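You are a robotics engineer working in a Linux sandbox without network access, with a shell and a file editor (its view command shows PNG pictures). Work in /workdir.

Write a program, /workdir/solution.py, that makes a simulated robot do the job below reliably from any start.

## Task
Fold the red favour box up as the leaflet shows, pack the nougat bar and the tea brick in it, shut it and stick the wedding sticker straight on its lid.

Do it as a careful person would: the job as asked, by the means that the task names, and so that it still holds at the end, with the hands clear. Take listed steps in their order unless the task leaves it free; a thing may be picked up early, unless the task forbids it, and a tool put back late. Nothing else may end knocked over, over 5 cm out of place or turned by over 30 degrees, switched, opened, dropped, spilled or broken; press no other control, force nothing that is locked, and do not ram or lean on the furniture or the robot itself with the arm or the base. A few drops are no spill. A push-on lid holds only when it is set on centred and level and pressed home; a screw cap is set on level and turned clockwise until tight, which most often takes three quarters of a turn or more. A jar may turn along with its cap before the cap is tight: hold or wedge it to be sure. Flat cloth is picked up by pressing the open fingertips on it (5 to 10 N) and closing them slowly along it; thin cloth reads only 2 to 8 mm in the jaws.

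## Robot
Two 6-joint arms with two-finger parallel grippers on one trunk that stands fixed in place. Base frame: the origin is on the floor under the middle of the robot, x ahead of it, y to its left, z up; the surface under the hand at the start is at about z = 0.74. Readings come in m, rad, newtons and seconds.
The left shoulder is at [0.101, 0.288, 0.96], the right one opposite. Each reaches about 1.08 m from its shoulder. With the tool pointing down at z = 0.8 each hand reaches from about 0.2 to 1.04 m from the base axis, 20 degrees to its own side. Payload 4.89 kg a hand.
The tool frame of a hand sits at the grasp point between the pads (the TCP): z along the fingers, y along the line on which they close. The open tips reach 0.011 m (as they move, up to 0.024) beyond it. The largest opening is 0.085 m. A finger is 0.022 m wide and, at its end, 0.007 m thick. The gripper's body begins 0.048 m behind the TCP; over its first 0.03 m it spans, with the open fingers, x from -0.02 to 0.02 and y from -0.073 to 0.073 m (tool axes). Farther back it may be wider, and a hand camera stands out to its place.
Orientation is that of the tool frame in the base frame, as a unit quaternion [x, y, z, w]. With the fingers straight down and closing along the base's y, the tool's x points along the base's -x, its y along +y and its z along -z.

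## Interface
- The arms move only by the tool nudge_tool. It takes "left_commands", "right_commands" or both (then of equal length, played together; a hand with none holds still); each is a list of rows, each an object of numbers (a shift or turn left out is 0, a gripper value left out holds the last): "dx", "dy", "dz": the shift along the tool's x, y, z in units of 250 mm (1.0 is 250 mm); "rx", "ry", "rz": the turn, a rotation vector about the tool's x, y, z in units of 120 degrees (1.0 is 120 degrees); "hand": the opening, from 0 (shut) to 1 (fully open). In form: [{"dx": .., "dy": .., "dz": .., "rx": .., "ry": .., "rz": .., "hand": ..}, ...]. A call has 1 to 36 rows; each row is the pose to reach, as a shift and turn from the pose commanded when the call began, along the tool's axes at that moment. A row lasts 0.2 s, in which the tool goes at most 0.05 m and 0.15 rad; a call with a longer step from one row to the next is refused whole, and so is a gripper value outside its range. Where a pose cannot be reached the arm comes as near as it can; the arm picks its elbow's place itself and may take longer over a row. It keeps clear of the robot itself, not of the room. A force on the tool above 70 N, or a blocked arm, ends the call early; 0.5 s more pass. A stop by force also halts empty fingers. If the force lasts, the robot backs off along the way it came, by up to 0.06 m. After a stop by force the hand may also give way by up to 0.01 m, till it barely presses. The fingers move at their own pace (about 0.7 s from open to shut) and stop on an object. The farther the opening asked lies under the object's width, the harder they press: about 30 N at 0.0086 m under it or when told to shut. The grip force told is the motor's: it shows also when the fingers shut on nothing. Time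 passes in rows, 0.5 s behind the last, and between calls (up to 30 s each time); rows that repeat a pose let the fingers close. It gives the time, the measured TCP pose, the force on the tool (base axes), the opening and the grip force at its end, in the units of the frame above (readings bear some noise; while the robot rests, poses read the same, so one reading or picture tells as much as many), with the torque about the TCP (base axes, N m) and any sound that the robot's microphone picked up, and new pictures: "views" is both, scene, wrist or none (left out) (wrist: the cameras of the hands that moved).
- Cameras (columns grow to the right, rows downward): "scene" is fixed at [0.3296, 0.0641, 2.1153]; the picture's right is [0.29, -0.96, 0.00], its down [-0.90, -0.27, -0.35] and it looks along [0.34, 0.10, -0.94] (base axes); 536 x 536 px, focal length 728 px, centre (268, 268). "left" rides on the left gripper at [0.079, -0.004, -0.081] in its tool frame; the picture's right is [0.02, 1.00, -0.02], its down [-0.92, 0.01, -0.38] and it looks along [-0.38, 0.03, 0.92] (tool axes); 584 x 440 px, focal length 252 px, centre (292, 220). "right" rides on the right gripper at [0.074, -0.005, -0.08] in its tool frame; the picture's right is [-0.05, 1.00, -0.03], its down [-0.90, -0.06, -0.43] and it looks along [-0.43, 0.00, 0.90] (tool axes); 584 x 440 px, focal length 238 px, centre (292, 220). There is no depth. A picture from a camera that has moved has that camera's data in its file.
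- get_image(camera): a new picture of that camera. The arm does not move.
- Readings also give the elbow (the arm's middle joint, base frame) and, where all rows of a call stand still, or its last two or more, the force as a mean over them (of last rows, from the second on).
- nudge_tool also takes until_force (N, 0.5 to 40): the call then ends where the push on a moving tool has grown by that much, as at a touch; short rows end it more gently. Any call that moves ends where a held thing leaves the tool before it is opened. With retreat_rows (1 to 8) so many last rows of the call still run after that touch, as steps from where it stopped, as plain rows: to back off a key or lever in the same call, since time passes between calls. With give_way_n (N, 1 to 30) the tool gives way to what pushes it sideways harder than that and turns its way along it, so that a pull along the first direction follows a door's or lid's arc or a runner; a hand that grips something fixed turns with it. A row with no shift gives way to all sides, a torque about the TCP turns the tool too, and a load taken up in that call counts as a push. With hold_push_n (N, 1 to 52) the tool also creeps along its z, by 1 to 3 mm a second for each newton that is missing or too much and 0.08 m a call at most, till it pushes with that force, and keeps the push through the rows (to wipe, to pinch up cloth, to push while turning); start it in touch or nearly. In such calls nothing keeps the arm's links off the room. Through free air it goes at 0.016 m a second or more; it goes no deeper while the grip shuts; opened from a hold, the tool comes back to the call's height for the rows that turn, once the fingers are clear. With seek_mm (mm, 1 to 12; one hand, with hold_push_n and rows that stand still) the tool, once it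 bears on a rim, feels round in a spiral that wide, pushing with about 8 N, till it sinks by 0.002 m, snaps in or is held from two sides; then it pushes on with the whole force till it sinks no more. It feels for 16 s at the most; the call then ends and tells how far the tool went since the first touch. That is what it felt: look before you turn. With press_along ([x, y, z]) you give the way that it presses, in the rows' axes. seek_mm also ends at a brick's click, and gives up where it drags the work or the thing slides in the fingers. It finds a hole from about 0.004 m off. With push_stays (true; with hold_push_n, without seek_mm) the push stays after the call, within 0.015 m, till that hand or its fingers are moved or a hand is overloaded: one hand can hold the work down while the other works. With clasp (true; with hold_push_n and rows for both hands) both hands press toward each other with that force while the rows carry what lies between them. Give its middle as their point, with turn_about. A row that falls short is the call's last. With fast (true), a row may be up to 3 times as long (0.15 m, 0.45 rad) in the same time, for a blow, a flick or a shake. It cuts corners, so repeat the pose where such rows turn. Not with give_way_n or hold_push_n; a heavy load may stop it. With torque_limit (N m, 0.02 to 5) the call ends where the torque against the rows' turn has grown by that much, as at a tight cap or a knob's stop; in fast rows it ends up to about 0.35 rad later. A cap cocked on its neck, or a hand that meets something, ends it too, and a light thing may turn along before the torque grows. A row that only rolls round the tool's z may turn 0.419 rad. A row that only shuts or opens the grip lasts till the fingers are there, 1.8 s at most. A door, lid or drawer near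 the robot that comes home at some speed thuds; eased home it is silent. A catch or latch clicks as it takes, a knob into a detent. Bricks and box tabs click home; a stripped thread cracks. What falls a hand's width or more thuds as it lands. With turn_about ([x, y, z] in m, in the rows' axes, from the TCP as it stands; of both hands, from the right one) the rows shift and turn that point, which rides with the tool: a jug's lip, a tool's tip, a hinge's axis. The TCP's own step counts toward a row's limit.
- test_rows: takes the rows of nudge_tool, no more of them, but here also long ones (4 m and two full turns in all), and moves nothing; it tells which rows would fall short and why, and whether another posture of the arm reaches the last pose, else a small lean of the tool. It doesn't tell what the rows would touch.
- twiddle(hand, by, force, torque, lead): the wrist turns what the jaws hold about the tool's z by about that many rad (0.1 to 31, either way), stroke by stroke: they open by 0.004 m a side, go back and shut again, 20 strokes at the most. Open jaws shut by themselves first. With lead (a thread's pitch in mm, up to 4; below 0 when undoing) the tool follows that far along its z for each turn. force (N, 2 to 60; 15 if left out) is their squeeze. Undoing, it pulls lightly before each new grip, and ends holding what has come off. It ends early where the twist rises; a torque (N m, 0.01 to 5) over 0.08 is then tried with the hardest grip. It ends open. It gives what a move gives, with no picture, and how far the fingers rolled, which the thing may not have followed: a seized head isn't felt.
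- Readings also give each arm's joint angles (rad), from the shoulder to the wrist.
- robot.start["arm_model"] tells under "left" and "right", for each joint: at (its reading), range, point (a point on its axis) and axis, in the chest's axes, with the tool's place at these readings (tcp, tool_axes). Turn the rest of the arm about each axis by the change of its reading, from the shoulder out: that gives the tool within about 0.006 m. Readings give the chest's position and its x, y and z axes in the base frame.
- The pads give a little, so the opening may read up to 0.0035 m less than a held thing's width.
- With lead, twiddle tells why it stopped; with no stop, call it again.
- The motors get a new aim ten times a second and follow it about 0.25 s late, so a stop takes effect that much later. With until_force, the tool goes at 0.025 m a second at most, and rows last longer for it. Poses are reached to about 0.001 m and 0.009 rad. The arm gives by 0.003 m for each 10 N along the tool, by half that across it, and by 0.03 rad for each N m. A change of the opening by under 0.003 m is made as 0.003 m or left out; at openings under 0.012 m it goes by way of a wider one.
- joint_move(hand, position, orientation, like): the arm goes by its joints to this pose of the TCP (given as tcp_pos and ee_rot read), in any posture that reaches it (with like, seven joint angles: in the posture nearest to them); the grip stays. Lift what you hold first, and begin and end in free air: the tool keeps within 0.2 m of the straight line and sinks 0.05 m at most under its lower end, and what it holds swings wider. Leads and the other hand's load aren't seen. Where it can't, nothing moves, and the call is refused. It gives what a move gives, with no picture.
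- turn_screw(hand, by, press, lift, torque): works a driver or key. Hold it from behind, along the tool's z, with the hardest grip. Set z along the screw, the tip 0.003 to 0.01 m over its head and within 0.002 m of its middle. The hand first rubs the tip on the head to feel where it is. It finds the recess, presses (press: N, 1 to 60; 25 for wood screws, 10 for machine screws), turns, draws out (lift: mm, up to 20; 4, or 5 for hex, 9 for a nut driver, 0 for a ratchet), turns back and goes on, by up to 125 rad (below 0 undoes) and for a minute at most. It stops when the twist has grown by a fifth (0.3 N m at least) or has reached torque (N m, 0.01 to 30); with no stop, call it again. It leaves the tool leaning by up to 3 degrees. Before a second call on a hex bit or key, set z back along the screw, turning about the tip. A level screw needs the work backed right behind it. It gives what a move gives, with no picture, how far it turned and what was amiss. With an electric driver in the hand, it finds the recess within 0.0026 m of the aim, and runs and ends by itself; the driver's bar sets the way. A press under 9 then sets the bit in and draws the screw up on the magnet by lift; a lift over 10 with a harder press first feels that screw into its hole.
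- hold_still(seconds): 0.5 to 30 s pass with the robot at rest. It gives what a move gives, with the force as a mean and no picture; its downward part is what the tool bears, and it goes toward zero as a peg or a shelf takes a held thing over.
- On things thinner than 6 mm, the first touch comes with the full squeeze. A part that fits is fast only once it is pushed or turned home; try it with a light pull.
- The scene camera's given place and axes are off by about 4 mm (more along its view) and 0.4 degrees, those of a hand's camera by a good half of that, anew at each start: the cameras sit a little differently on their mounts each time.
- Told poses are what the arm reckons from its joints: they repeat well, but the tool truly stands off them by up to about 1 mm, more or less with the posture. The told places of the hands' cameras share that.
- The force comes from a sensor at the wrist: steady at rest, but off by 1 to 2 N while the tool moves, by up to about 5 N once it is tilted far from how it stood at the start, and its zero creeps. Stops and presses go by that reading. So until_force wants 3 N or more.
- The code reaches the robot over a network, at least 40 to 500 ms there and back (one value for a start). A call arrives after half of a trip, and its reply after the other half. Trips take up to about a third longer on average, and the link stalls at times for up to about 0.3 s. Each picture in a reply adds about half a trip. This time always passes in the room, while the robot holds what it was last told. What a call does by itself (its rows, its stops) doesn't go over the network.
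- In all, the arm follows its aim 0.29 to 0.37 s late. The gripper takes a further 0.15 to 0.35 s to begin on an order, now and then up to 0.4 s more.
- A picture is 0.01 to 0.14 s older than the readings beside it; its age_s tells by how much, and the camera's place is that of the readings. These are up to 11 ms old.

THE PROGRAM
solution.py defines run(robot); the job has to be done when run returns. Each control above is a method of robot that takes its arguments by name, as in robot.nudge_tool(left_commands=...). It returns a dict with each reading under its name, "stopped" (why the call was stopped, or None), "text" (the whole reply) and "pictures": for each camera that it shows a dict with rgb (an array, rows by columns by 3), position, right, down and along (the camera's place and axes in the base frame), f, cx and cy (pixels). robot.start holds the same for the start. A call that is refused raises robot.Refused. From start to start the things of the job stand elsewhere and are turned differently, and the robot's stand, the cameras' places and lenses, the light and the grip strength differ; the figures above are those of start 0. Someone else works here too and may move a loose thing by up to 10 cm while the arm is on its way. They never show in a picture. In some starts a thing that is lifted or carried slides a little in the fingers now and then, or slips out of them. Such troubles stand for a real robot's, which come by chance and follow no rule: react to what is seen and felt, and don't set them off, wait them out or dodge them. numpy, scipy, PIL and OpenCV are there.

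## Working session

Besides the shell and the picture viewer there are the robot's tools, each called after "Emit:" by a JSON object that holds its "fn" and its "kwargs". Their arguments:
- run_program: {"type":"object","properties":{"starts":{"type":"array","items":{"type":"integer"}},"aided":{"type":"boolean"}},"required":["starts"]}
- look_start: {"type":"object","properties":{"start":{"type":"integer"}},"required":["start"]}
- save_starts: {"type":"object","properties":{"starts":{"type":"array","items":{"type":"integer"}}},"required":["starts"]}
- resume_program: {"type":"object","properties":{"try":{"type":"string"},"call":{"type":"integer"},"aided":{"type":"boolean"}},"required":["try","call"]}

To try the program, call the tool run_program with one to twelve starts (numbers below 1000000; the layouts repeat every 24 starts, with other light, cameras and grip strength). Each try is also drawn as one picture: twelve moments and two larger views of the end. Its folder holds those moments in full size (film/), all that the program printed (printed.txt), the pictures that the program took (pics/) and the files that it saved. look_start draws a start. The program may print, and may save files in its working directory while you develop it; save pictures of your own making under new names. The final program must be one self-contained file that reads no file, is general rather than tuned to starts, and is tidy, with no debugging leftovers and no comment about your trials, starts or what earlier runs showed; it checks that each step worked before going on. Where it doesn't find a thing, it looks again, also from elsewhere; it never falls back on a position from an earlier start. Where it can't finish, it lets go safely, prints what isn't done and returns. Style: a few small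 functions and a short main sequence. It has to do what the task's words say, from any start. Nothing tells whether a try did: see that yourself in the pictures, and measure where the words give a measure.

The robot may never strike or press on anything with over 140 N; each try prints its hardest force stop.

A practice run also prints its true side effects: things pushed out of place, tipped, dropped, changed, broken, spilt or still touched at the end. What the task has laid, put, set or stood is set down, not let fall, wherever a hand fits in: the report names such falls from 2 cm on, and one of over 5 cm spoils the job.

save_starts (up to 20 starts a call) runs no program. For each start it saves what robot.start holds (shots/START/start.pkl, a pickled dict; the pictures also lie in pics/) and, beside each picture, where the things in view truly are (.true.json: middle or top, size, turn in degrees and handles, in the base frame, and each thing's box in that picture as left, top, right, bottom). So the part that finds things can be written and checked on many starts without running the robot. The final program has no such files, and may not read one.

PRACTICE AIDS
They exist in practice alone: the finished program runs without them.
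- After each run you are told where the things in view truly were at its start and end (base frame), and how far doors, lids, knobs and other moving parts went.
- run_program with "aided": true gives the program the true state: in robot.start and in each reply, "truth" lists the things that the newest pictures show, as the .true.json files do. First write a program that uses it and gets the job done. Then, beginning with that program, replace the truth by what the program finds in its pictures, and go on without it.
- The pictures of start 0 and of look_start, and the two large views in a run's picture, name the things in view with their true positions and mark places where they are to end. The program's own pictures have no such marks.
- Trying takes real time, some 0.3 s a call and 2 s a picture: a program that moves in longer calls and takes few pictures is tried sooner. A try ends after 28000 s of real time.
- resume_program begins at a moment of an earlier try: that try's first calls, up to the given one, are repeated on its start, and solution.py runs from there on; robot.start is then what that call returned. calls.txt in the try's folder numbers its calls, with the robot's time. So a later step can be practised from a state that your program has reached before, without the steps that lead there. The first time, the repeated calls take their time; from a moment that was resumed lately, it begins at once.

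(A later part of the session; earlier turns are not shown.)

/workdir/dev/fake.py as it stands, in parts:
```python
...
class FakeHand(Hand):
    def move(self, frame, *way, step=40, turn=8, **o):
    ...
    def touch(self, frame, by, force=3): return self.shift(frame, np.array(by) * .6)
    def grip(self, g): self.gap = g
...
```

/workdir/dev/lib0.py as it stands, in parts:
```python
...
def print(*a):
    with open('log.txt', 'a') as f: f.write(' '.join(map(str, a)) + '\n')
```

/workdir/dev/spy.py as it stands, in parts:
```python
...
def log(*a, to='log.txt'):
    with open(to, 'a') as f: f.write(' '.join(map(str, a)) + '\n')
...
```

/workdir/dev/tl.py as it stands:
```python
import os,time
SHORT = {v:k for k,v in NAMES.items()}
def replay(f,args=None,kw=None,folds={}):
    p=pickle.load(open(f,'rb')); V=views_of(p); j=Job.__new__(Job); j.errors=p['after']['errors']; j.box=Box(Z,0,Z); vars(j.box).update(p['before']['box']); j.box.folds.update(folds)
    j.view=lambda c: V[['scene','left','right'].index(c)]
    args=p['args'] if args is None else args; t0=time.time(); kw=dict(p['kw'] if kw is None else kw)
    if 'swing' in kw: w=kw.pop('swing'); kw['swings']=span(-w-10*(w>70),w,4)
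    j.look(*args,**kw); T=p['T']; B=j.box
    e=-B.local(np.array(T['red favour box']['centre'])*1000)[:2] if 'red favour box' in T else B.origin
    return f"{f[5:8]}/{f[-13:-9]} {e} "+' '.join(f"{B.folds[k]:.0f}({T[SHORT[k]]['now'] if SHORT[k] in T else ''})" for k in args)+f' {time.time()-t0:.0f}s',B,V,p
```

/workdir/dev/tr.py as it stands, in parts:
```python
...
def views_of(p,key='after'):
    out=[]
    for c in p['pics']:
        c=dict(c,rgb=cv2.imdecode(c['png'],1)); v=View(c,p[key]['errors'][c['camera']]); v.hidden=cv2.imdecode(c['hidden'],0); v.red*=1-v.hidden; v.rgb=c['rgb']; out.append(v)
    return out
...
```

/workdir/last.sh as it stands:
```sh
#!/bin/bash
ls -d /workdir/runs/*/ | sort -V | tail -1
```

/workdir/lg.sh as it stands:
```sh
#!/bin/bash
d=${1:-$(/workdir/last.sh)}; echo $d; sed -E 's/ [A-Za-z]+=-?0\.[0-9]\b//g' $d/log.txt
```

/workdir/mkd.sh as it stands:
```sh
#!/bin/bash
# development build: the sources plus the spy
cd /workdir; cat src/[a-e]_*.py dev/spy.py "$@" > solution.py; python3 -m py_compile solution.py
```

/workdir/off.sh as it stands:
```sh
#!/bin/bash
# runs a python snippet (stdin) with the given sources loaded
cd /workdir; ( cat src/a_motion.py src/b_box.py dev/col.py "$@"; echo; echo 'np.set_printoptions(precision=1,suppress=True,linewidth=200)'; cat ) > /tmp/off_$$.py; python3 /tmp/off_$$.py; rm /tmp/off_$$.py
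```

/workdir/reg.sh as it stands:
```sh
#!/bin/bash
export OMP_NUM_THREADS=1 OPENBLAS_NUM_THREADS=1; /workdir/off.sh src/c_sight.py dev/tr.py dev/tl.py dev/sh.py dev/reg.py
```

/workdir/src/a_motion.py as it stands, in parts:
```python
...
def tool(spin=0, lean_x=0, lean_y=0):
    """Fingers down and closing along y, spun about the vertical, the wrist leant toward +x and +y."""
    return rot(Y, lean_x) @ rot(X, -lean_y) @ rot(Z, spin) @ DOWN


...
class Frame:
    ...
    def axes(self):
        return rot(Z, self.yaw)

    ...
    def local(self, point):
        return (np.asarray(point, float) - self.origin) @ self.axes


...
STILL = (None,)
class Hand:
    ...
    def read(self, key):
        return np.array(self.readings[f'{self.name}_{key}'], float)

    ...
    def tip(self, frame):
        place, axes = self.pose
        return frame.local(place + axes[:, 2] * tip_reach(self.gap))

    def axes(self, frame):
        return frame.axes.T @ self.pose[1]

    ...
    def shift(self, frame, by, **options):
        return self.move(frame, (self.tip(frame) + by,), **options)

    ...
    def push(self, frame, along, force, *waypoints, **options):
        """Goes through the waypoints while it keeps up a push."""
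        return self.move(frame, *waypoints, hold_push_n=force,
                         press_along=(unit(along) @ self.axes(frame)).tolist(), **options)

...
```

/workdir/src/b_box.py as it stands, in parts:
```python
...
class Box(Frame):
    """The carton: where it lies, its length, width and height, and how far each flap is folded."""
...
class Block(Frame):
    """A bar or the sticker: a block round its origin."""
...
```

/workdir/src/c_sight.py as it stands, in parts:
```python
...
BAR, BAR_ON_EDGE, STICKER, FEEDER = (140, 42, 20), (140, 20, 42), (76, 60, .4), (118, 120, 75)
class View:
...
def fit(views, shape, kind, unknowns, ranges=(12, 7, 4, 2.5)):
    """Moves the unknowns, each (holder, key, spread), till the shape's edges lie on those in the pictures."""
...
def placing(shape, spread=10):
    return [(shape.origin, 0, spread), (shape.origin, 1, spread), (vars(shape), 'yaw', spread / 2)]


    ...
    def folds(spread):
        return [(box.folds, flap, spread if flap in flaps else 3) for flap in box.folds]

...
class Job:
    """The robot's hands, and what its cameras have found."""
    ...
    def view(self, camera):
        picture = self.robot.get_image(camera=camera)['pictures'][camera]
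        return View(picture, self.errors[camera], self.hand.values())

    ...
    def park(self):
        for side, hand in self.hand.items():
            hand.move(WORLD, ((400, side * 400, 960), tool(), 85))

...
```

Emit:
{"fn": "run_program", "kwargs": {"starts": [1,4,5], "aided": true}}

```text
start 1: the program ran to its end; ended at 1309 s after 575 calls; force stops 0; side effects: fav box right side is still touched; fav box right roll is still touched; picture: runs/057_start1/film.png
truly, at the start (base frame, m): red favour box middle [0.739, -0.2, 0.733], turned -84.0 degrees; nougat bar middle [1.026, 0.049, 0.742], turned -157.0 degrees; red favour box inside top [0.744, -0.199, 0.735], turned -84.0 degrees; tea brick middle [0.793, 0.138, 0.742], turned -158.0 degrees; wedding sticker middle [0.715, -0.544, 0.806], turned -118.0 degrees; red favour box left inner wall middle [0.717, 0.001, 0.733], turned to 0.0 degrees (shut 90.0, open 0.0); red favour box left front ear middle [0.639, -0.09, 0.733], turned to -0.0 degrees (shut 90.0, open 0.0); red favour box left wall top middle [0.721, -0.034, 0.733], turned to 0.0 degrees (shut 90.0, open 0.0); red favour box left outer wall middle [0.725, -0.069, 0.733], turned to -0.0 degrees (shut 90.0, open 0.0); red favour box right front ear middle [0.665, -0.329, 0.733], turned to -0.0 degrees (shut 90.0, open 0.0); red favour box front wall middle [0.651, -0.21, 0.733], turned to 0.0 degrees (shut 90.0, open 0.0); red favour box right wall top middle [0.758, -0.366, 0.733], turned to 0.0 degrees (shut 90.0, open 0.0); red favour box right outer wall middle [0.754, -0.33, 0.733], turned to -0.0 degrees (shut 90.0, open 0.0); red favour box right inner wall middle [0.761, -0.401, 0.733], turned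 to 0.0 degrees (shut 90.0, open 0.0); red favour box left back ear middle [0.813, -0.07, 0.733], turned to 0.0 degrees (shut 90.0, open 0.0); label feeder middle [0.755, -0.565, 0.769], turned -118.0 degrees
truly, at the end (base frame, m): red favour box middle [0.736, -0.169, 0.733], turned -96.0 degrees; nougat bar middle [1.026, 0.049, 0.742], turned -157.0 degrees; red favour box inside top [0.74, -0.169, 0.735], turned -96.0 degrees; tea brick middle [0.793, 0.138, 0.742], turned -158.0 degrees; wedding sticker middle [0.715, -0.544, 0.806], turned -118.0 degrees; red favour box right wall top middle [0.726, -0.263, 0.798], turned to 91.1 degrees (shut 90.0, open 0.0); red favour box right outer wall middle [0.726, -0.267, 0.766], turned to 90.1 degrees (shut 90.0, open 0.0); red favour box right inner wall middle [0.726, -0.26, 0.766], turned to 88.3 degrees (shut 90.0, open 0.0); red favour box right front ear middle [0.694, -0.261, 0.764], turned to 89.7 degrees (shut 90.0, open 0.0); red favour box right back ear middle [0.757, -0.267, 0.764], turned to 89.7 degrees (shut 90.0, open 0.0); red favour box front wall middle [0.679, -0.163, 0.765], turned to 90.0 degrees (shut 90.0, open 0.0); red favour box right lid wing middle [0.795, -0.263, 0.857], turned to 89.2 degrees (shut 90.0, open 0.0); red favour box back wall middle [0.792, -0.174, 0.766], turned to 90.3 degrees (shut 90.0, open 0.0); red favour box lid middle [0.823, -0.178, 0.843], turned to -34.8 degrees (shut 90.0, open 0.0); red favour box left wall top middle [0.745, -0.073, 0.797], turned to 93.1 degrees (shut 90.0, open 0.0); red favour box left inner wall middle [0.745, -0.077, 0.765], turned to 86.2 degrees (shut 90.0, open 0.0)
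truly, parts that move: red favour box left inner wall turns from 90 (shut) to 0 (open) degrees: 0 at the start, 0 to 100.3 on the way, 86.2 at the end; red favour box left front ear turns from 90 (shut) to 0 (open) degrees: -0 at the start, -25.4 to 139.4 on the way, 89.5 at the end; red favour box left wall top turns from 90 (shut) to 0 (open) degrees: 0 at the start, -3.1 to 97.8 on the way, 93.1 at the end; red favour box left outer wall turns from 90 (shut) to 0 (open) degrees: -0 at the start, -2.2 to 90.4 on the way, 89.6 at the end; red favour box right front ear turns from 90 (shut) to 0 (open) degrees: -0 at the start, -25.4 to 135.7 on the way, 89.7 at the end; red favour box front wall turns from 90 (shut) to 0 (open) degrees: 0 at the start, -19.1 to 147.3 on the way, 90 at the end; red favour box right wall top turns from 90 (shut) to 0 (open) degrees: 0 at the start, -3.2 to 94.2 on the way, 91.1 at the end; red favour box right outer wall turns from 90 (shut) to 0 (open) degrees: -0 at the start, -0.1 to 90.7 on the way, 90.1 at the end

start 4: the program ran to its end; ended at 1144 s after 530 calls; force stops 0; side effects: fav nougat broken; picture: runs/057_start4/film.png
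truly, at the start (base frame, m): red favour box middle [0.708, -0.11, 0.735], turned -98.0 degrees; nougat bar middle [0.883, 0.161, 0.744], turned -127.0 degrees; red favour box inside top [0.712, -0.111, 0.737], turned -98.0 degrees; tea brick middle [0.821, 0.261, 0.744], turned 17.0 degrees; wedding sticker middle [0.964, -0.321, 0.808], turned -86.0 degrees; red favour box left inner wall middle [0.737, 0.088, 0.735], turned to 0.0 degrees (shut 90.0, open 0.0); red favour box left wall top middle [0.732, 0.052, 0.735], turned to 0.0 degrees (shut 90.0, open 0.0); red favour box left outer wall middle [0.727, 0.016, 0.735], turned to -0.0 degrees (shut 90.0, open 0.0); red favour box left front ear middle [0.64, 0.016, 0.735], turned to -0.0 degrees (shut 90.0, open 0.0); red favour box right inner wall middle [0.679, -0.309, 0.735], turned to 0.0 degrees (shut 90.0, open 0.0); red favour box right wall top middle [0.684, -0.273, 0.735], turned to 0.0 degrees (shut 90.0, open 0.0); red favour box right outer wall middle [0.69, -0.237, 0.735], turned to -0.0 degrees (shut 90.0, open 0.0); red favour box left back ear middle [0.809, -0.009, 0.735], turned to 0.0 degrees (shut 90.0, open 0.0); red favour box right front ear middle [0.607, -0.211, 0.735], turned to -0.0 degrees (shut 90.0, open 0.0); red favour box right back ear middle [0.776, -0.236, 0.735], turned to 0.0 degrees (shut 90.0, open 0.0); red favour box front wall middle [0.623, -0.098, 0.735], turned to -0.0 degrees (shut 90.0, open 0.0)
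truly, at the end (base frame, m): wedding sticker middle [0.717, -0.141, 0.802], turned -55.0 degrees; red favour box left wall top middle [0.698, -0.022, 0.802], turned to 90.2 degrees (shut 90.0, open 0.0); red favour box left outer wall middle [0.697, -0.018, 0.769], turned to 89.6 degrees (shut 90.0, open 0.0); red favour box left lid wing middle [0.699, -0.03, 0.775], turned to 90.5 degrees (shut 90.0, open 0.0); red favour box left inner wall middle [0.698, -0.025, 0.769], turned to 89.2 degrees (shut 90.0, open 0.0); red favour box right wall top middle [0.705, -0.204, 0.802], turned to 92.5 degrees (shut 90.0, open 0.0); red favour box lid middle [0.702, -0.113, 0.8], turned to 91.5 degrees (shut 90.0, open 0.0); red favour box tuck flap middle [0.65, -0.115, 0.767], turned to 88.1 degrees (shut 90.0, open 0.0); red favour box front wall middle [0.647, -0.115, 0.768], turned to 89.3 degrees (shut 90.0, open 0.0); red favour box right lid wing middle [0.706, -0.196, 0.775], turned to 90.4 degrees (shut 90.0, open 0.0); red favour box right outer wall middle [0.705, -0.207, 0.769], turned to 89.6 degrees (shut 90.0, open 0.0); red favour box right inner wall middle [0.705, -0.2, 0.769], turned to 86.8 degrees (shut 90.0, open 0.0); red favour box back wall middle [0.754, -0.111, 0.769], turned to 91.1 degrees (shut 90.0, open 0.0); label feeder middle [1.009, -0.318, 0.771], turned -86.0 degrees
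truly, parts that move: red favour box left inner wall turns from 90 (shut) to 0 (open) degrees: 0 at the start, 0 to 110.2 on the way, 89.2 at the end; red favour box left wall top turns from 90 (shut) to 0 (open) degrees: 0 at the start, -3.4 to 94.1 on the way, 90.2 at the end; red favour box left outer wall turns from 90 (shut) to 0 (open) degrees: -0 at the start, -0.6 to 91.8 on the way, 89.6 at the end; red favour box left front ear turns from 90 (shut) to 0 (open) degrees: -0 at the start, -27 to 140.1 on the way, 90.3 at the end; red favour box right inner wall turns from 90 (shut) to 0 (open) degrees: 0 at the start, 0 to 108.6 on the way, 86.8 at the end; red favour box right wall top turns from 90 (shut) to 0 (open) degrees: 0 at the start, -3.4 to 97.2 on the way, 92.5 at the end; red favour box right outer wall turns from 90 (shut) to 0 (open) degrees: -0 at the start, -3.5 to 90.4 on the way, 89.6 at the end; red favour box left back ear turns from 90 (shut) to 0 (open) degrees: 0 at the start, -65.8 to 161.9 on the way, 91.1 at the end

start 5: the program ran to its end; ended at 807 s after 403 calls; force stops 0; side effects: fav box right side is still touched; fav box right roll is still touched; picture: runs/057_start5/film.png
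truly, at the start (base frame, m): red favour box middle [0.77, 0.246, 0.75], turned -72.0 degrees; nougat bar middle [0.792, 0.589, 0.759], turned 21.0 degrees; red favour box inside top [0.774, 0.247, 0.752], turned -72.0 degrees; tea brick middle [0.565, 0.597, 0.759], turned 66.0 degrees; wedding sticker middle [0.913, -0.065, 0.823], turned -89.0 degrees; red favour box left inner wall middle [0.712, 0.429, 0.75], turned to 0.0 degrees (shut 90.0, open 0.0); red favour box right front ear middle [0.723, 0.107, 0.75], turned to -0.0 degrees (shut 90.0, open 0.0); red favour box left wall top middle [0.722, 0.398, 0.75], turned to 0.0 degrees (shut 90.0, open 0.0); red favour box left front ear middle [0.651, 0.332, 0.75], turned to -0.0 degrees (shut 90.0, open 0.0); red favour box left outer wall middle [0.732, 0.366, 0.75], turned to -0.0 degrees (shut 90.0, open 0.0); red favour box front wall middle [0.686, 0.219, 0.75], turned to 0.0 degrees (shut 90.0, open 0.0); red favour box right outer wall middle [0.808, 0.126, 0.75], turned to -0.0 degrees (shut 90.0, open 0.0); red favour box right wall top middle [0.818, 0.094, 0.75], turned to 0.0 degrees (shut 90.0, open 0.0); red favour box left back ear middle [0.817, 0.385, 0.75], turned to 0.0 degrees (shut 90.0, open 0.0); red favour box right inner wall middle [0.828, 0.063, 0.75], turned to 0.0 degrees (shut 90.0, open 0.0); red favour box left lid wing middle [0.905, 0.401, 0.75], turned to 0.0 degrees (shut 90.0, open 0.0)
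truly, at the end (base frame, m): red favour box middle [0.682, 0.226, 0.75], turned -85.0 degrees; nougat bar middle [0.681, 0.225, 0.762], turned -85.0 degrees; red favour box inside top [0.686, 0.227, 0.752], turned -85.0 degrees; tea brick middle [0.565, 0.597, 0.759], turned 66.0 degrees; wedding sticker middle [0.913, -0.065, 0.823], turned -89.0 degrees; red favour box right wall top middle [0.69, 0.134, 0.81], turned to 92.3 degrees (shut 90.0, open 0.0); red favour box right outer wall middle [0.691, 0.131, 0.78], turned to 90.2 degrees (shut 90.0, open 0.0); red favour box right inner wall middle [0.69, 0.138, 0.78], turned to 87.0 degrees (shut 90.0, open 0.0); red favour box right front ear middle [0.657, 0.131, 0.779], turned to 89.7 degrees (shut 90.0, open 0.0); red favour box left wall top middle [0.673, 0.319, 0.81], turned to 91.1 degrees (shut 90.0, open 0.0); red favour box right lid wing middle [0.762, 0.149, 0.87], turned to 90.4 degrees (shut 90.0, open 0.0); red favour box left lid wing middle [0.746, 0.318, 0.87], turned to 89.2 degrees (shut 90.0, open 0.0); red favour box left outer wall middle [0.673, 0.322, 0.78], turned to 89.5 degrees (shut 90.0, open 0.0); red favour box left front ear middle [0.64, 0.316, 0.779], turned to 89.5 degrees (shut 90.0, open 0.0); red favour box left inner wall middle [0.674, 0.315, 0.781], turned to 88.2 degrees (shut 90.0, open 0.0); red favour box front wall middle [0.623, 0.221, 0.78], turned to 89.9 degrees (shut 90.0, open 0.0)
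truly, parts that move: red favour box left inner wall turns from 90 (shut) to 0 (open) degrees: 0 at the start, 0 to 119 on the way, 88.2 at the end; red favour box right front ear turns from 90 (shut) to 0 (open) degrees: -0 at the start, -22.6 to 138 on the way, 89.7 at the end; red favour box left wall top turns from 90 (shut) to 0 (open) degrees: 0 at the start, -2.8 to 94 on the way, 91.1 at the end; red favour box left front ear turns from 90 (shut) to 0 (open) degrees: -0 at the start, -22.6 to 136.8 on the way, 89.5 at the end; red favour box left outer wall turns from 90 (shut) to 0 (open) degrees: -0 at the start, -0 to 91.7 on the way, 89.5 at the end; red favour box front wall turns from 90 (shut) to 0 (open) degrees: 0 at the start, -18.8 to 146.2 on the way, 89.9 at the end; red favour box right outer wall turns from 90 (shut) to 0 (open) degrees: -0 at the start, -3 to 90.4 on the way, 90.2 at the end; red favour box right wall top turns from 90 (shut) to 0 (open) degrees: 0 at the start, -2.9 to 95.1 on the way, 92.3 at the end
```

```bash
cd /workdir && cat > lgs.sh <<'E'
#!/bin/bash
n=${1:-$(basename $(/workdir/last.sh) | cut -d_ -f1)}; for d in /workdir/runs/${n}_*; do /workdir/lg.sh $d; done
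E
chmod +x lgs.sh; ./lgs.sh
```

```text
/workdir/runs/057_start1
survey err [0.4 0.3 0.1] -0.1 LWH [199.7 114.1  64.1] [ 1.7  0.1 -0.3]
#31 draw_to_edge mv -22,9/0  
#37 take_front_wall F=43(44)  
#48 slide_blank F=89(89)  
#73 raise_back_wall B=52  
#84 overfold_wall B=83(82) | Lbe=-13 Rbe=-13
#96 overfold_wall F=87(87) | Lfe=-10 Rfe=-10
#100 fold_ears Rfe=-10(-10)  
#107 fold_ears Rfe=79(77)  
#110 fold_ears Rbe=-15(-13)  
#118 fold_ears Rbe=89(88)  
#131 fold_ears Lfe=-11(-10)  
#138 fold_ears Lfe=79(79)  
#141 fold_ears Lbe=-14(-13)  
#149 fold_ears Lbe=88(88)  
#163 fold_side | F=83
#181 raise_outer_wall Ri=43(42)  
#196 fold_side mv -3,2/-0 Ro=42 Ri=36(38)  
 #202 pressed -6,-88,68 f-8,2,34 g0 Rbe=99 Rfe=105 Ri=20 Ro=91 Rt=78
 #210 shut 3,-95,24 f0,5,-2 g11 box 0,-0,8/0/2 Rbe=90 Rfe=90 Ri=117 Rt=63
 #214 palm 30,-95,19 f-3,1,50 g11 Ri=109 Rt=70
  #216 press_tabs_home:1109 heard: click, click
 #218 palm 31,-96,19 f-2,1,49 g10 Ri=99 Rt=82
 #223 open 31,-95,18 f-3,1,50 g24 B=88 F=88 Rt=94
#228 fold_side mv -3,-0/-1 err 0.5,1.7/-0.1 Ro=111(90)!! | Ri=86
#260 raise_outer_wall Li=37(36)  
#271 fold_side mv -2,-2/-0 Lo=40 Li=35(36)  
 #277 pressed -5,88,66 f-4,2,35 g0 Lfe=117 Li=8 Lo=90 Lt=94
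 #285 shut 3,96,24 f-1,0,-1 g10 Lfe=90 Li=100 Lt=80
  #286 press_tabs_home:1108 heard: click, click
 #289 palm 30,95,16 f-5,2,50 g11 Li=86 Lt=95
 #294 open 31,94,16 f-8,3,50 g24 
#299 fold_side Lo=90(90)  
 #305 held 32,53,103 f-1,1,0 g0 Lw=155
#310 fold_wing err 0.7,-2.0/0.2 Lw=89(90)  
 #326 held 32,-54,103 f-3,-2,-0 g0 Rw=153
#331 fold_wing mv 0,3/-0 err 0.2,2.6/0.0 Rw=94(89)  
#340 fold_tuck_flap err 0.0,2.0/-0.1 lid=-35 tuck=63  
#348 pack mv -0,-3/0 | lid=-35
#360 bar near nou err [-0.8 -1.3 -0.4] -3.5
#367 bar near None
#376 bar near nou err [-0.1 -0.4 -0.4] -1.6
#383 bar near None
#399 bar near None
#415 bar near None
#424 bar near nou err [-0.2 -1.6 -0.4] -3.1
#431 bar near None
#447 bar near None
#456 bar near nou err [ 0.5 -1.5 -0.4] -2.1
#463 bar near None
#479 bar near None
#495 bar near None
#511 bar near None
#527 bar near None
#536 bar near nou err [ 0.4 -1.8 -0.4] -2.7
#543 bar near None
#559 bar near None
#575 bar near None
EXC Trouble('the bars are not both in the box') ['pack:1343']
/workdir/runs/057_start4
survey err [ 0.1 -0.3  0.1] 0.2 LWH [190.7 107.5  66.2] [ 2.7  0.5 -0.5]
#38 take_front_wall F=44(44)  
#49 slide_blank tilt1/z1 F=89(88)  
#74 raise_back_wall B=52  
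#85 overfold_wall B=81(81) | Lbe=-21 Rbe=-13
#96 overfold_wall B=81(81) | Rbe=-21
#107 overfold_wall B=99(95) | Lbe=-26 Rbe=-34
#119 overfold_wall F=88(87) | Lfe=-12 Rfe=-12
#123 fold_ears Lfe=-11(-12)  
#130 fold_ears Lfe=80(79)  
#133 fold_ears Lbe=-28(-26)  
#141 fold_ears mv -5,-0/1 Lbe=98(94)  
#154 fold_ears Rfe=-12(-12)  
#161 fold_ears Rfe=79(78)  
#164 fold_ears Rbe=-34(-34)  
#172 fold_ears Rbe=89(88) | Rfe=73
#186 fold_side | B=86
#204 raise_outer_wall Li=38(38)  
#219 fold_side err 1.9,-0.6/0.3 Lo=41 Li=37(37)  
 #225 pressed -5,83,70 f-7,-0,35 g0 Lbe=113 Lfe=106 Li=13 Lo=92 Lt=83
 #232 shut 3,91,24 f-1,-4,-2 g10 box -2,-0,6/-1/1 Lbe=90 Lfe=90 Li=110 Lt=70
  #234 press_tabs_home:1109 heard: click, click
 #236 palm 26,91,20 f-6,3,50 g10 F=83 Li=94 Lt=88
 #241 open 27,90,19 f-5,1,50 g24 Li=86 Lt=94
#246 fold_side mv -7,-1/1 Lo=89(90)  
#260 fold_side | F=88
#278 raise_outer_wall Ri=37(38)  
#289 fold_side mv -2,1/-0 Ro=41 Ri=34(36)  
 #295 pressed -4,-84,69 f-6,-2,37 g0 Rfe=114 Ri=10 Ro=90 Rt=94
 #302 shut 3,-92,23 f-1,-1,-3 g11 box -0,-2,3/0/2 Rfe=90 Ri=109 Rt=69
  #305 press_tabs_home:1109 heard: click, click
 #307 palm 26,-92,19 f-4,-1,48 g10 box 1,-1,1/1/0 Ri=86 Rt=95
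 #312 open 27,-91,19 f-4,1,50 g24 
#317 fold_side err 1.3,2.2/-0.1 Ro=89(90)  
 #323 held 28,-49,106 f-2,-1,-0 g0 Rw=155
#328 fold_wing err 0.7,1.5/-0.1 Rw=94(91)  
#336 change_hands err 0.2,1.9/0.0  
 #344 held 28,48,104 f-0,1,-1 g0 Lw=154
#349 fold_wing mv 1,-3/0 err 0.8,-2.2/0.1 Lw=80(91)!!  
#368 fold_tuck_flap err 1.3,1.6/0.0 lid=-34 tuck=61 | B=91
#376 pack | lid=-35
  #388 pick_bar:1272 heard: crack
 #391 carried -34,221,37 f-0,0,-1 g36 n -35,222,39/-0/1 
 #393 over -29,1,96 f-1,0,-1 g36 n -30,2,97/-0/0 
 #396 down 0,-0,11 f-1,1,2 g36 n -1,1,13/1/0 
#400 bar near nou err [ 2.7  2.5 -0.4] -0.4
  in box [ 2. -2.]
#407 bar near nou err [ 2.5  5.9 -0.4] -0.3
  in box [34. -1.]
#412 bar near tea err [ 3.  -0.6 -0.4] -0.4
  #417 set_bar_down:1286 stopped: stopped in row 13 (left hand): the held thing left the tool; the commanded pose is now the measured one
 #419 carried -35,220,38 f-0,1,0 g30 t 36,287,10/47/0 
 #421 over -31,0,95 f-1,1,-0 g30 n 28,2,13/1/0 
#423 bar near nou err [ 3.2  6.  -0.4] -0.2
  in box [34. -1.]
 #434 carried -36,221,38 f-0,1,-0 g42 t -35,222,41/1/0 
 #436 over -30,-0,95 f-1,1,-1 g42 n 28,2,13/1/0 t -30,1,98/1/8 
 #439 down -14,-0,26 f-1,1,-0 g42 n 28,2,13/1/0 t -14,0,28/1/8 
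#443 bar near nou err [ 3.  -0.7 -0.4] -0.7
#443 bar near tea err [ 0.5  5.  -0.4] 1.1
  in box [29. -1.] [-11.  -0.]
#451 shut_lid lid=-36(-34) tuck=61  
 #460 above -15,-25,103 f-5,-1,3 g45 n 30,0,13/1/0 t -16,-0,13/-0/0 lid=54 tuck=117
 #463 in -25,-25,81 f0,-1,4 g47 n 29,0,13/1/0 t -17,-0,13/-0/0 lid=71 tuck=106
 #468 closed -32,-25,65 f3,1,16 g51 n 29,0,13/1/0 t -17,-1,13/-0/0 lid=91 tuck=88
#478 shut_lid mv -1,-3/0 lid=95(91)  
#482 sticker near wed err [-12.4   6.7   0.6] -33.8
 #485 pinched 230,-191,85 f6,0,5 g1 w 258,-215,82/3/0 
#530 stick_on lid=88(92)  
DONE 1930
/workdir/runs/057_start5
survey err [-0.6 -0.4 -0.9] -0.0 LWH [194.  117.4  59. ] [ 2.   0.4 -0.8]
#33 draw_to_edge mv -78,5/-2  
#45 draw_to_edge mv -23,1/-1 err -1.8,0.8/-0.2  
#51 take_front_wall F=43(44)  
#62 slide_blank tilt1/z1 F=90(89)  
#87 raise_back_wall B=52  
#98 overfold_wall B=83(82) | Lbe=-19 Rbe=-12
#110 overfold_wall F=86(86) | Lbe=-12 Lfe=-8 Rfe=-8
#114 fold_ears Lfe=-9(-8)  
#121 fold_ears Lfe=78(77)  
#124 fold_ears Lbe=-15(-12)  
#132 fold_ears err -0.8,-1.5/-0.0 Lbe=86(87)  
#145 fold_ears Rfe=-8(-8)  
#152 fold_ears Rfe=80(78)  
#155 fold_ears Rbe=-15(-12)  
#163 fold_ears Rbe=87(86)  
#177 fold_side | F=78
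#195 raise_outer_wall Li=38(39)  
#210 fold_side mv -2,-2/-0 Lo=40(40) Li=37(38)  
 #216 pressed -5,85,63 f-7,-1,34 g0 Lbe=100 Lfe=105 Li=25 Lo=92 Lt=74
 #224 shut 3,93,23 f-0,-3,-1 g10 box 1,1,7/-0/2 Lbe=90 Lfe=90 Li=119 Lt=61
 #228 palm 32,92,14 f-7,-0,49 g10 box 10,1,-0/-2/0 Li=108 Lt=73
  #230 press_tabs_home:1109 heard: click, click
 #232 palm 32,93,13 f-8,0,51 g10 box 10,1,-0/-2/0 Li=92 Lt=89
 #237 open 32,93,12 f1,2,49 g24 box 10,1,-0/-2/0 B=88 Li=86 Lt=94
#242 fold_side mv 1,5/0 err -0.4,-1.5/0.1 Lo=89(90)  
#256 fold_side | F=88
#274 raise_outer_wall Ri=39(38)  
#285 fold_side mv -2,2/-0 Ro=40 Ri=35(36)  
 #291 pressed -5,-85,62 f-4,0,35 g0 Rfe=108 Ri=16 Ro=90 Rt=92
 #298 shut 3,-93,23 f1,0,-2 g11 box -0,-1,4/-0/2 Rfe=90 Ri=108 Rt=70
  #301 press_tabs_home:1109 heard: click, click
 #303 palm 34,-90,19 f-7,-0,49 g10 box 8,2,1/4/0 Ri=96 Rt=85
 #308 open 31,-92,12 f-8,0,51 g24 box 8,2,1/4/0 Rt=95
#313 fold_side mv 3,1/1 err 0.6,2.0/-0.3 Ro=89(90) | Ri=85
 #319 held 34,-50,98 f1,0,2 g0 Rw=156
#324 fold_wing err 0.5,2.4/-0.0 Rw=89(90)  
#332 change_hands err -0.8,1.8/0.0  
 #340 held 33,51,97 f-1,1,-2 g0 Lw=154
#345 fold_wing mv 0,-3/0 err 0.3,-2.9/0.0 Lw=88(89)  
#354 fold_tuck_flap err 0.0,-1.9/0.3 lid=-33(-35) tuck=62  
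#362 pack err -0.9,-1.6/0.0  
 #380 carried -34,222,37 f0,-0,-0 g38 n -34,223,39/-0/1 
 #382 over -30,-0,88 f0,-0,-0 g38 n -29,1,90/-0/0 
 #385 down -1,-1,11 f1,-0,-1 g38 n -0,1,13/-0/0 
#389 bar near None
EXC Trouble('a bar is not to be seen') ['pack:1330', 'loose_bars:1503', 'record:1446', 'loose_bars:697', 'find:635']
```

```bash
cd /workdir && for s in 1 4 5; do ls -l --time-style=+%T runs/057_start$s/*.pkl | sed -n '1p;$p' | awk '{print $6,$7}'; done; cat >> dev/sh.py <<'E'
def pics(fs,out,cols=3,sc=1):
    ims=[]
    for f in fs:
        f,k=(f,-1) if isinstance(f,str) else f
        f=glob.glob('runs/'+f+'*.pkl')[0]; p=pickle.load(open(f,'rb')); im=cv2.imdecode(p['pics'][k]['png'],1)[...,::-1]
        c=np.zeros((440,584,3),np.uint8); im=cv2.resize(im,(440,440),interpolation=cv2.INTER_AREA) if im.shape[0]>440 else im; c[:,:im.shape[1]]=im
        cv2.putText(c,f[5:-4],(3,14),0,.5,(0,255,255)); ims.append(c)
    ims+=[0*ims[0]]*(-len(ims)%cols)
    cv2.imwrite(out,cv2.resize(np.vstack([np.hstack(ims[i:i+cols]) for i in range(0,len(ims),cols)]),None,fx=sc,fy=sc,interpolation=cv2.INTER_AREA))
E
./reg.sh <<'E'
pics(['057_start1/0360','057_start1/0392','057_start5/0389','057_start4/0482','057_start4/0443','057_start4/0407'],'v/m.png',3,.9)
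E
awk '{n=substr($1,2)+0} n>=356 && n<=366' runs/057_start1/trace.txt; awk '{n=substr($1,2)+0} n>=24 && n<=46' runs/057_start5/trace.txt
```

```text
05:12:07 runs/057_start1/0021_survey.pkl
05:50:37 runs/057_start1/0575_barnear.pkl
05:12:05 runs/057_start4/0021_survey.pkl
05:43:35 runs/057_start4/0530_look.pkl
05:12:02 runs/057_start5/0021_survey.pkl
05:34:34 runs/057_start5/0403_bars.pkl
#357 outlooks:627 l:-21,145,122.9 f-0,-0,0 g85.3 
#358 pack:1332 l:170,247,124.6 f-0,-0,-1 g85.3 
#359 pick_bar:1265 l:266,246,60.3 f-0,0,0 g85.3 
#361 pick_bar:1270 l:267,247,35.6 f-0,0,1 g60.5 
#362 pick_bar:1271 l:267,247,15.0 f0,-1,2 g60.5 T
#363 let_go:733 l:266,247,34.0 f-0,0,0 g60.5 
#364 let_go:734 l:267,247,124.9 f-1,0,0 g60.5 
#365 pack:1338 l:-34,225,124.3 f-0,-0,0 g60.5 
#366 look_into_box:1301 l:-26,-15,87.8 f-0,-0,-1 g0.0 
#24 bear_on:727 r:23,-27,17.0 f-1,-0,2 g50.0 
#25 bear_on:728 r:23,-27,11.7 f-1,-1,3 g50.0 T
#26 bear_on:729 r:23,-27,11.0 f-2,-0,11 g50.4 
#27 draw_to_edge:809 r:-83,-21,7.6 f3,-0,11 g52.4 
#28 draw_to_edge:810 r:-83,-20,6.3 f-4,-1,40 g55.2 
#29 draw_to_edge:810 r:-83,-20,6.2 f-4,-1,40 g55.2 
#30 draw_to_edge:810 r:-83,-20,6.2 f-2,-0,40 g55.2 
#34 let_go:733 r:-7,-27,7.7 f1,-1,8 g52.0 
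#35 let_go:734 r:-8,-25,46.4 f-1,-1,1 g50.0 L
#36 let_go:734 r:-8,-26,49.6 f-1,-1,2 g50.0 
#37 bear_on:727 r:22,-25,18.1 f-1,-1,2 g50.0 
#38 bear_on:728 r:22,-25,9.6 f-1,-1,3 g50.0 T
#39 bear_on:729 r:22,-25,9.2 f-3,-1,11 g50.4 
#40 draw_to_edge:809 r:-5,-25,9.1 f2,-2,11 g51.2 
#41 draw_to_edge:810 r:-5,-24,7.7 f-5,-2,39 g54.0 
#42 draw_to_edge:810 r:-5,-24,7.7 f-3,-1,40 g54.0 
#46 take_front_wall:828 l:-134,27,-20.5 f0,0,-0 g0.0 
```

View /workdir/v/m.png

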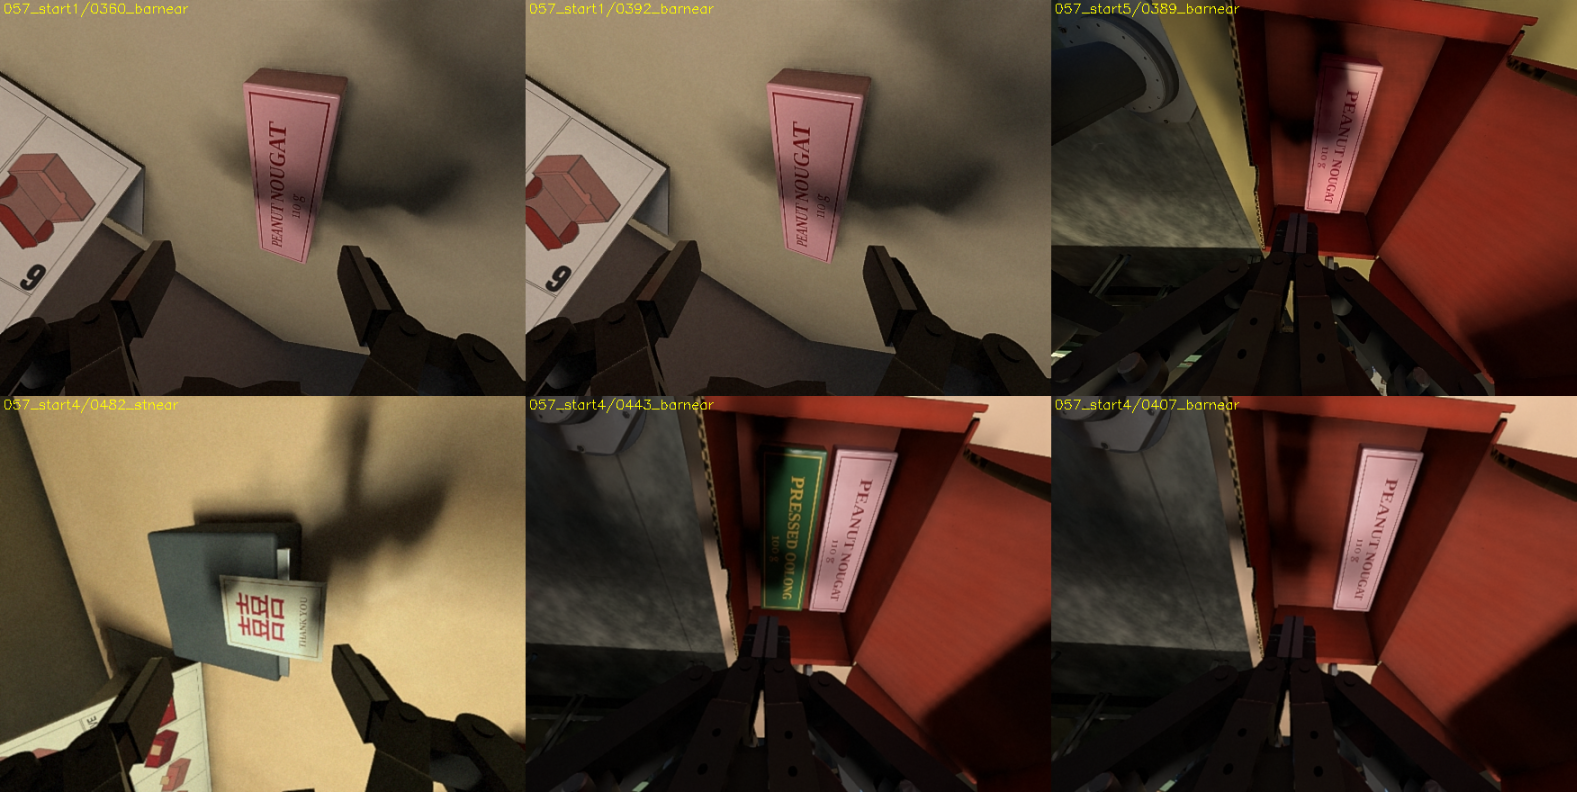

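```bash
cd /workdir; grep 'pick_bar:1271' runs/057_start1/trace.txt; grep -n 'pick_bar' runs/057_start4/trace.txt | head -5; ./reg.sh <<'E'
p=pickle.load(open('runs/057_start1/0360_barnear.pkl','rb')); print(np.round(p['hands'][1][1],2).tolist())
# true geometry of the folded box against the survey
for f in ('057_start1/0348','057_start4/0376','057_start5/0362'):
    p=pickle.load(open(f'runs/{f}_look.pkl','rb')); T=p['T']; B=Box(Z,0,Z); vars(B).update(p['after']['box']); b=T['red favour box']
    P=lambda k:np.array(T[k]['pivot'])*1000
    d=P('left inner wall')-P('right inner wall'); F=Frame(np.array(b['centre'])*1000-1.5*Z,np.degrees(np.arctan2(-d[0],d[1])))
    print(f,np.array([B.L,B.W,B.H]),b['size'],*[f"\n  {k} {F.local(P(k))} {np.array(T[k]['size'])*1000}" for k in T if 'pivot' in T[k] and 'right' not in k and f[9]=='4'])
    V=views_of(p); B.origin,B.yaw=F.origin,F.yaw
    for k in B.folds:
        if SHORT[k] in p['allT']: B.folds[k]=p['allT'][SHORT[k]]['now']
    fit(V,B,red_edge,[(vars(B),k,8) for k in 'LWH']+placing(B),(5,4,2.5,2.5)); print('  fit',np.array([B.L,B.W,B.H]),F.local(B.origin))
E
sed -n 1,3p runs/057_start1/calls.txt; sed -n 362,364p runs/057_start1/calls.txt
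```

```text
#362 pick_bar:1271 l:267,247,15.0 f0,-1,2 g60.5 T
#378 pick_bar:1271 l:268,248,15.4 f1,-1,3 g60.5 T
#394 pick_bar:1271 l:267,248,15.2 f-0,-0,1 g60.5 T
#410 pick_bar:1271 l:267,249,15.3 f-0,-0,1 g59.9 T
#426 pick_bar:1271 l:267,246,14.9 f-0,0,2 g59.9 T
#442 pick_bar:1271 l:267,248,15.3 f-0,-0,2 g60.5 T
#458 pick_bar:1271 l:268,247,15.1 f-0,1,2 g59.9 T
#474 pick_bar:1271 l:267,248,15.3 f-1,0,2 g59.9 T
#490 pick_bar:1271 l:268,250,15.2 f0,0,3 g60.5 T
#506 pick_bar:1271 l:267,248,15.7 f-0,0,1 g59.9 T
#522 pick_bar:1271 l:267,249,15.2 f-0,0,2 g59.9 T
#538 pick_bar:1271 l:268,248,15.1 f-1,-0,2 g59.9 T
#554 pick_bar:1271 l:267,250,15.2 f0,-0,2 g59.9 T
#570 pick_bar:1271 l:268,248,15.4 f-1,0,2 g59.9 T
245:#384 pick_bar:1265 l:186,269,60.3 f-1,0,1 g85.1 
246:#386 pick_bar:1270 l:186,266,35.0 f-1,1,-0 g59.9 
247:#387 pick_bar:1271 l:185,265,7.8 f-1,0,0 g59.9 
248:#388 pick_bar:1272 l:186,265,8.4 f-1,1,2 g36.0 
249:#389 pick_bar:1273 l:186,266,37.4 f-1,0,-1 g36.0 
[[-0.82, -0.34, 0.46], [-0.46, 0.87, -0.18], [-0.34, -0.35, -0.87]]
057_start1/0348 [199.7 114.1  64.1] [0.198, 0.114, 0.003]
  fit [196.6 113.6  64.7] [0. 0. 0.]
1 2.5 s nudge_tool
2 4.3 s nudge_tool
3 4.4 s get_image
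362 788.8 s nudge_tool
363 790.0 s nudge_tool
364 791.3 s nudge_toolTraceback (most recent call last):
  File "/tmp/off_7923.py", line 872, in <module>
    print(f,np.array([B.L,B.W,B.H]),b['size'],*[f"\n  {k} {F.local(P(k))} {np.array(T[k]['size'])*1000}" for k in T if 'pivot' in T[k] and 'right' not in k and f[9]=='4'])
                                                                                    ~~~~^^^^^^^^
KeyError: 'size'
```

```bash
cd /workdir && cat > dev/x.py <<'E'
def main(robot):
    job=Job(robot); T=job.robot.T; job.park(); job.view('scene'); hand=job.hand[1]
    for name in ('nougat bar','tea brick'):
        def where():
            job.view('left'); t=T[name]; return Block(np.array(t['centre'])*1000,(t['yaw']+150)%180-150,BAR)
        bar=where(); log(name,T[name]['size'])
        for force in (3,4,5):
            hand.move(bar,(60*Z,tool(),0),(22*Z,)); hand.touch(bar,-20*Z); hand.push(bar,-Z,force,*[STILL]*3,push_stays=True)
            hand.push(bar,-Z,force,(hand.tip(bar)+bar.axes.T@[-20,(-1)**force*20,0],),STILL,step=4,push_stays=True); f=hand.force(bar); hand.shift(bar,50*Z); b=where(); log(' drag',force,b.origin-bar.origin,b.yaw-bar.yaw,f); bar=b
        for gap in (42,41,40,39,38,36,34,32):
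            hand.move(bar,(30*Z,tool(),56),(-2*Z,),STILL); hand.move(bar,(None,None,gap),*[STILL]*5); w,g=hand.width,hand.read('grasp_force')
            hand.shift(bar,12*Z); hand.shift(bar,20*X); hand.shift(bar,-20*X); b=where(); log(' gap',gap,'w %.1f f %.1f'%(w,g),'then %.1f %.1f'%(hand.width,hand.read('grasp_force')),bar.local(b.origin),T[name]['tilt']); hand.shift(bar,-12*Z); hand.grip(56); bar=where()
        hand.shift(bar,80*Z)
E
./mkd.sh dev/x.py; (top -b -d 20 -n 8 | grep -A4 '^ *PID' > /tmp/top.txt &) 
```

```text
(no output)
```

Emit:
{"fn": "run_program", "kwargs": {"starts": [4], "aided": true}}

```text
start 4: the program ran to its end; ended at 231 s after 189 calls; force stops 0; side effects: none; picture: runs/058_start4/film.png
truly, at the start (base frame, m): red favour box middle [0.708, -0.11, 0.735], turned -98.0 degrees; nougat bar middle [0.883, 0.161, 0.744], turned -127.0 degrees; red favour box inside top [0.712, -0.111, 0.737], turned -98.0 degrees; tea brick middle [0.821, 0.261, 0.744], turned 17.0 degrees; wedding sticker middle [0.964, -0.321, 0.808], turned -86.0 degrees; red favour box left inner wall middle [0.737, 0.088, 0.735], turned to 0.0 degrees (shut 90.0, open 0.0); red favour box left wall top middle [0.732, 0.052, 0.735], turned to 0.0 degrees (shut 90.0, open 0.0); red favour box left outer wall middle [0.727, 0.016, 0.735], turned to -0.0 degrees (shut 90.0, open 0.0); red favour box left front ear middle [0.64, 0.016, 0.735], turned to -0.0 degrees (shut 90.0, open 0.0); red favour box right inner wall middle [0.679, -0.309, 0.735], turned to 0.0 degrees (shut 90.0, open 0.0); red favour box right wall top middle [0.684, -0.273, 0.735], turned to 0.0 degrees (shut 90.0, open 0.0); red favour box right outer wall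 middle [0.69, -0.237, 0.735], turned to -0.0 degrees (shut 90.0, open 0.0); red favour box left back ear middle [0.809, -0.009, 0.735], turned to 0.0 degrees (shut 90.0, open 0.0); red favour box right front ear middle [0.607, -0.211, 0.735], turned to -0.0 degrees (shut 90.0, open 0.0); red favour box right back ear middle [0.776, -0.236, 0.735], turned to 0.0 degrees (shut 90.0, open 0.0); red favour box front wall middle [0.623, -0.098, 0.735], turned to -0.0 degrees (shut 90.0, open 0.0)
truly, at the end (base frame, m): red favour box middle [0.7, -0.129, 0.735], turned -94.0 degrees; nougat bar middle [0.882, 0.133, 0.744], turned -126.0 degrees; red favour box inside top [0.704, -0.13, 0.737], turned -94.0 degrees; tea brick middle [0.761, 0.245, 0.744], turned 15.0 degrees; wedding sticker middle [0.964, -0.321, 0.808], turned -86.0 degrees; red favour box left inner wall middle [0.714, 0.07, 0.735], turned to -0.0 degrees (shut 90.0, open 0.0); red favour box left wall top middle [0.711, 0.035, 0.735], turned to -0.0 degrees (shut 90.0, open 0.0); red favour box left outer wall middle [0.709, -0.002, 0.735], turned to 0.0 degrees (shut 90.0, open 0.0); red favour box left back ear middle [0.793, -0.021, 0.735], turned to 0.0 degrees (shut 90.0, open 0.0); red favour box left front ear middle [0.623, -0.009, 0.735], turned to 0.0 degrees (shut 90.0, open 0.0); red favour box left lid wing middle [0.879, -0.033, 0.735], turned to 0.0 degrees (shut 90.0, open 0.0); red favour box right front ear middle [0.607, -0.238, 0.735], turned to 0.0 degrees (shut 90.0, open 0.0); red favour box right inner wall middle [0.687, -0.329, 0.735], turned to 0.0 degrees (shut 90.0, open 0.0); red favour box right wall top middle [0.689, -0.293, 0.735], turned to 0.0 degrees (shut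 90.0, open 0.0); red favour box back wall middle [0.787, -0.135, 0.735], turned to -0.0 degrees (shut 90.0, open 0.0); red favour box right outer wall middle [0.692, -0.257, 0.735], turned to 0.0 degrees (shut 90.0, open 0.0)
truly, parts that move: red favour box left inner wall turns from 90 (shut) to 0 (open) degrees: 0 at the start, 0 to 0 on the way, -0 at the end; red favour box left wall top turns from 90 (shut) to 0 (open) degrees: 0 at the start, 0 to 0 on the way, -0 at the end; red favour box left outer wall turns from 90 (shut) to 0 (open) degrees: -0 at the start, -0 to -0 on the way, 0 at the end; red favour box left front ear turns from 90 (shut) to 0 (open) degrees: -0 at the start, -0 to -0 on the way, 0 at the end; red favour box right inner wall turns from 90 (shut) to 0 (open) degrees: 0 at the start, 0 to 0 on the way, 0 at the end; red favour box right wall top turns from 90 (shut) to 0 (open) degrees: 0 at the start, 0 to 0 on the way, 0 at the end; red favour box right outer wall turns from 90 (shut) to 0 (open) degrees: -0 at the start, -0 to -0 on the way, 0 at the end; red favour box left back ear turns from 90 (shut) to 0 (open) degrees: 0 at the start, 0 to 0 on the way, 0 at the end
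```

```bash
cd /workdir && ./lgs.sh; sed -n 7,16p /tmp/top.txt
```

```text
/workdir/runs/058_start4
nougat bar [0.14, 0.042, 0.02]
 drag 3 [-20. -20.   0.] 0.0 [-1.3  0.8  2.5]
 drag 4 [-20.  20.   0.] 1.0 [0.2 1.7 5.5]
 drag 5 [-19. -20.   0.] 0.0 [-2.8  0.1  5. ]
 gap 42 w 44.8 f 5.3 then 41.6 0.0 [-1.2  1.6  0. ] 0
 gap 41 w 41.6 f 2.8 then 41.6 3.2 [ 0.4 -2.2 12. ] 0
 gap 40 w 41.2 f 4.4 then 41.2 4.5 [ 0.  0. 11.] 0
 gap 39 w 41.2 f 6.9 then 41.2 6.5 [ 0.  0. 11.] 0
 gap 38 w 40.9 f 10.7 then 40.9 10.5 [ 0.  0. 11.] 0
 gap 36 w 40.3 f 18.6 then 40.3 19.0 [-0.8 -0.6 13. ] 0
 gap 34 w 39.6 f 21.5 then 39.6 21.7 [ 0.  0. 12.] 0
 gap 32 w 38.0 f 24.2 then 38.0 23.5 [ 0.  0. 12.] 0
tea brick [0.14, 0.042, 0.02]
 drag 3 [-20. -19.   0.] 0.0 [-0.4  0.7  3.6]
 drag 4 [-19.  18.   0.] -2.0 [ 1.4 -2.4  3.8]
 drag 5 [-20. -19.   0.] 0.0 [2.5 1.7 5. ]
 gap 42 w 40.0 f 1.3 then 41.9 0.1 [0.6 6.1 0. ] 0
 gap 41 w 41.9 f 2.9 then 41.9 3.2 [-0.3 -1.  12. ] 0
 gap 40 w 41.9 f 18.8 then 41.9 18.6 [ 0.  0. 13.] 0
 gap 39 w 41.9 f 19.0 then 41.9 19.5 [ 0.  0. 12.] 0
 gap 38 w 41.9 f 19.3 then 41.9 19.4 [-1.2 -0.7 13. ] 0
 gap 36 w 41.9 f 23.3 then 41.9 23.2 [ 0.  0. 12.] 0
 gap 34 w 41.9 f 39.3 then 41.9 40.0 [-0.3 -1.  13. ] 0
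 gap 32 w 41.9 f 35.9 then 41.9 36.3 [ 0.  0. 12.] 0
DONE 235
  PID USER      PR  NI    VIRT    RES    SHR S  %CPU  %MEM     TIME+ COMMAND
 7970 agent     20   0  409140  97484  46972 S   2.5   2.4   0:00.50 python3.13
  445 root      20   0   38132  22388   5640 S   0.5   0.5   2:06.18 python3.13
    1 root      10 -10   66972  14564  10080 S   0.4   0.4   1:02.46 process_a+
 7967 agent     20   0   19448  15728   8748 S   0.3   0.4   0:00.06 python3.13
--
  PID USER      PR  NI    VIRT    RES    SHR S  %CPU  %MEM     TIME+ COMMAND
  445 root      20   0   38132  22388   5640 S   0.5   0.5   2:06.29 python3.13
    1 root      10 -10   66496  14076  10080 S   0.3   0.3   1:02.52 process_a+
 7970 agent     20   0  408888  97300  46972 S   0.3   2.4   0:00.56 python3.13
```

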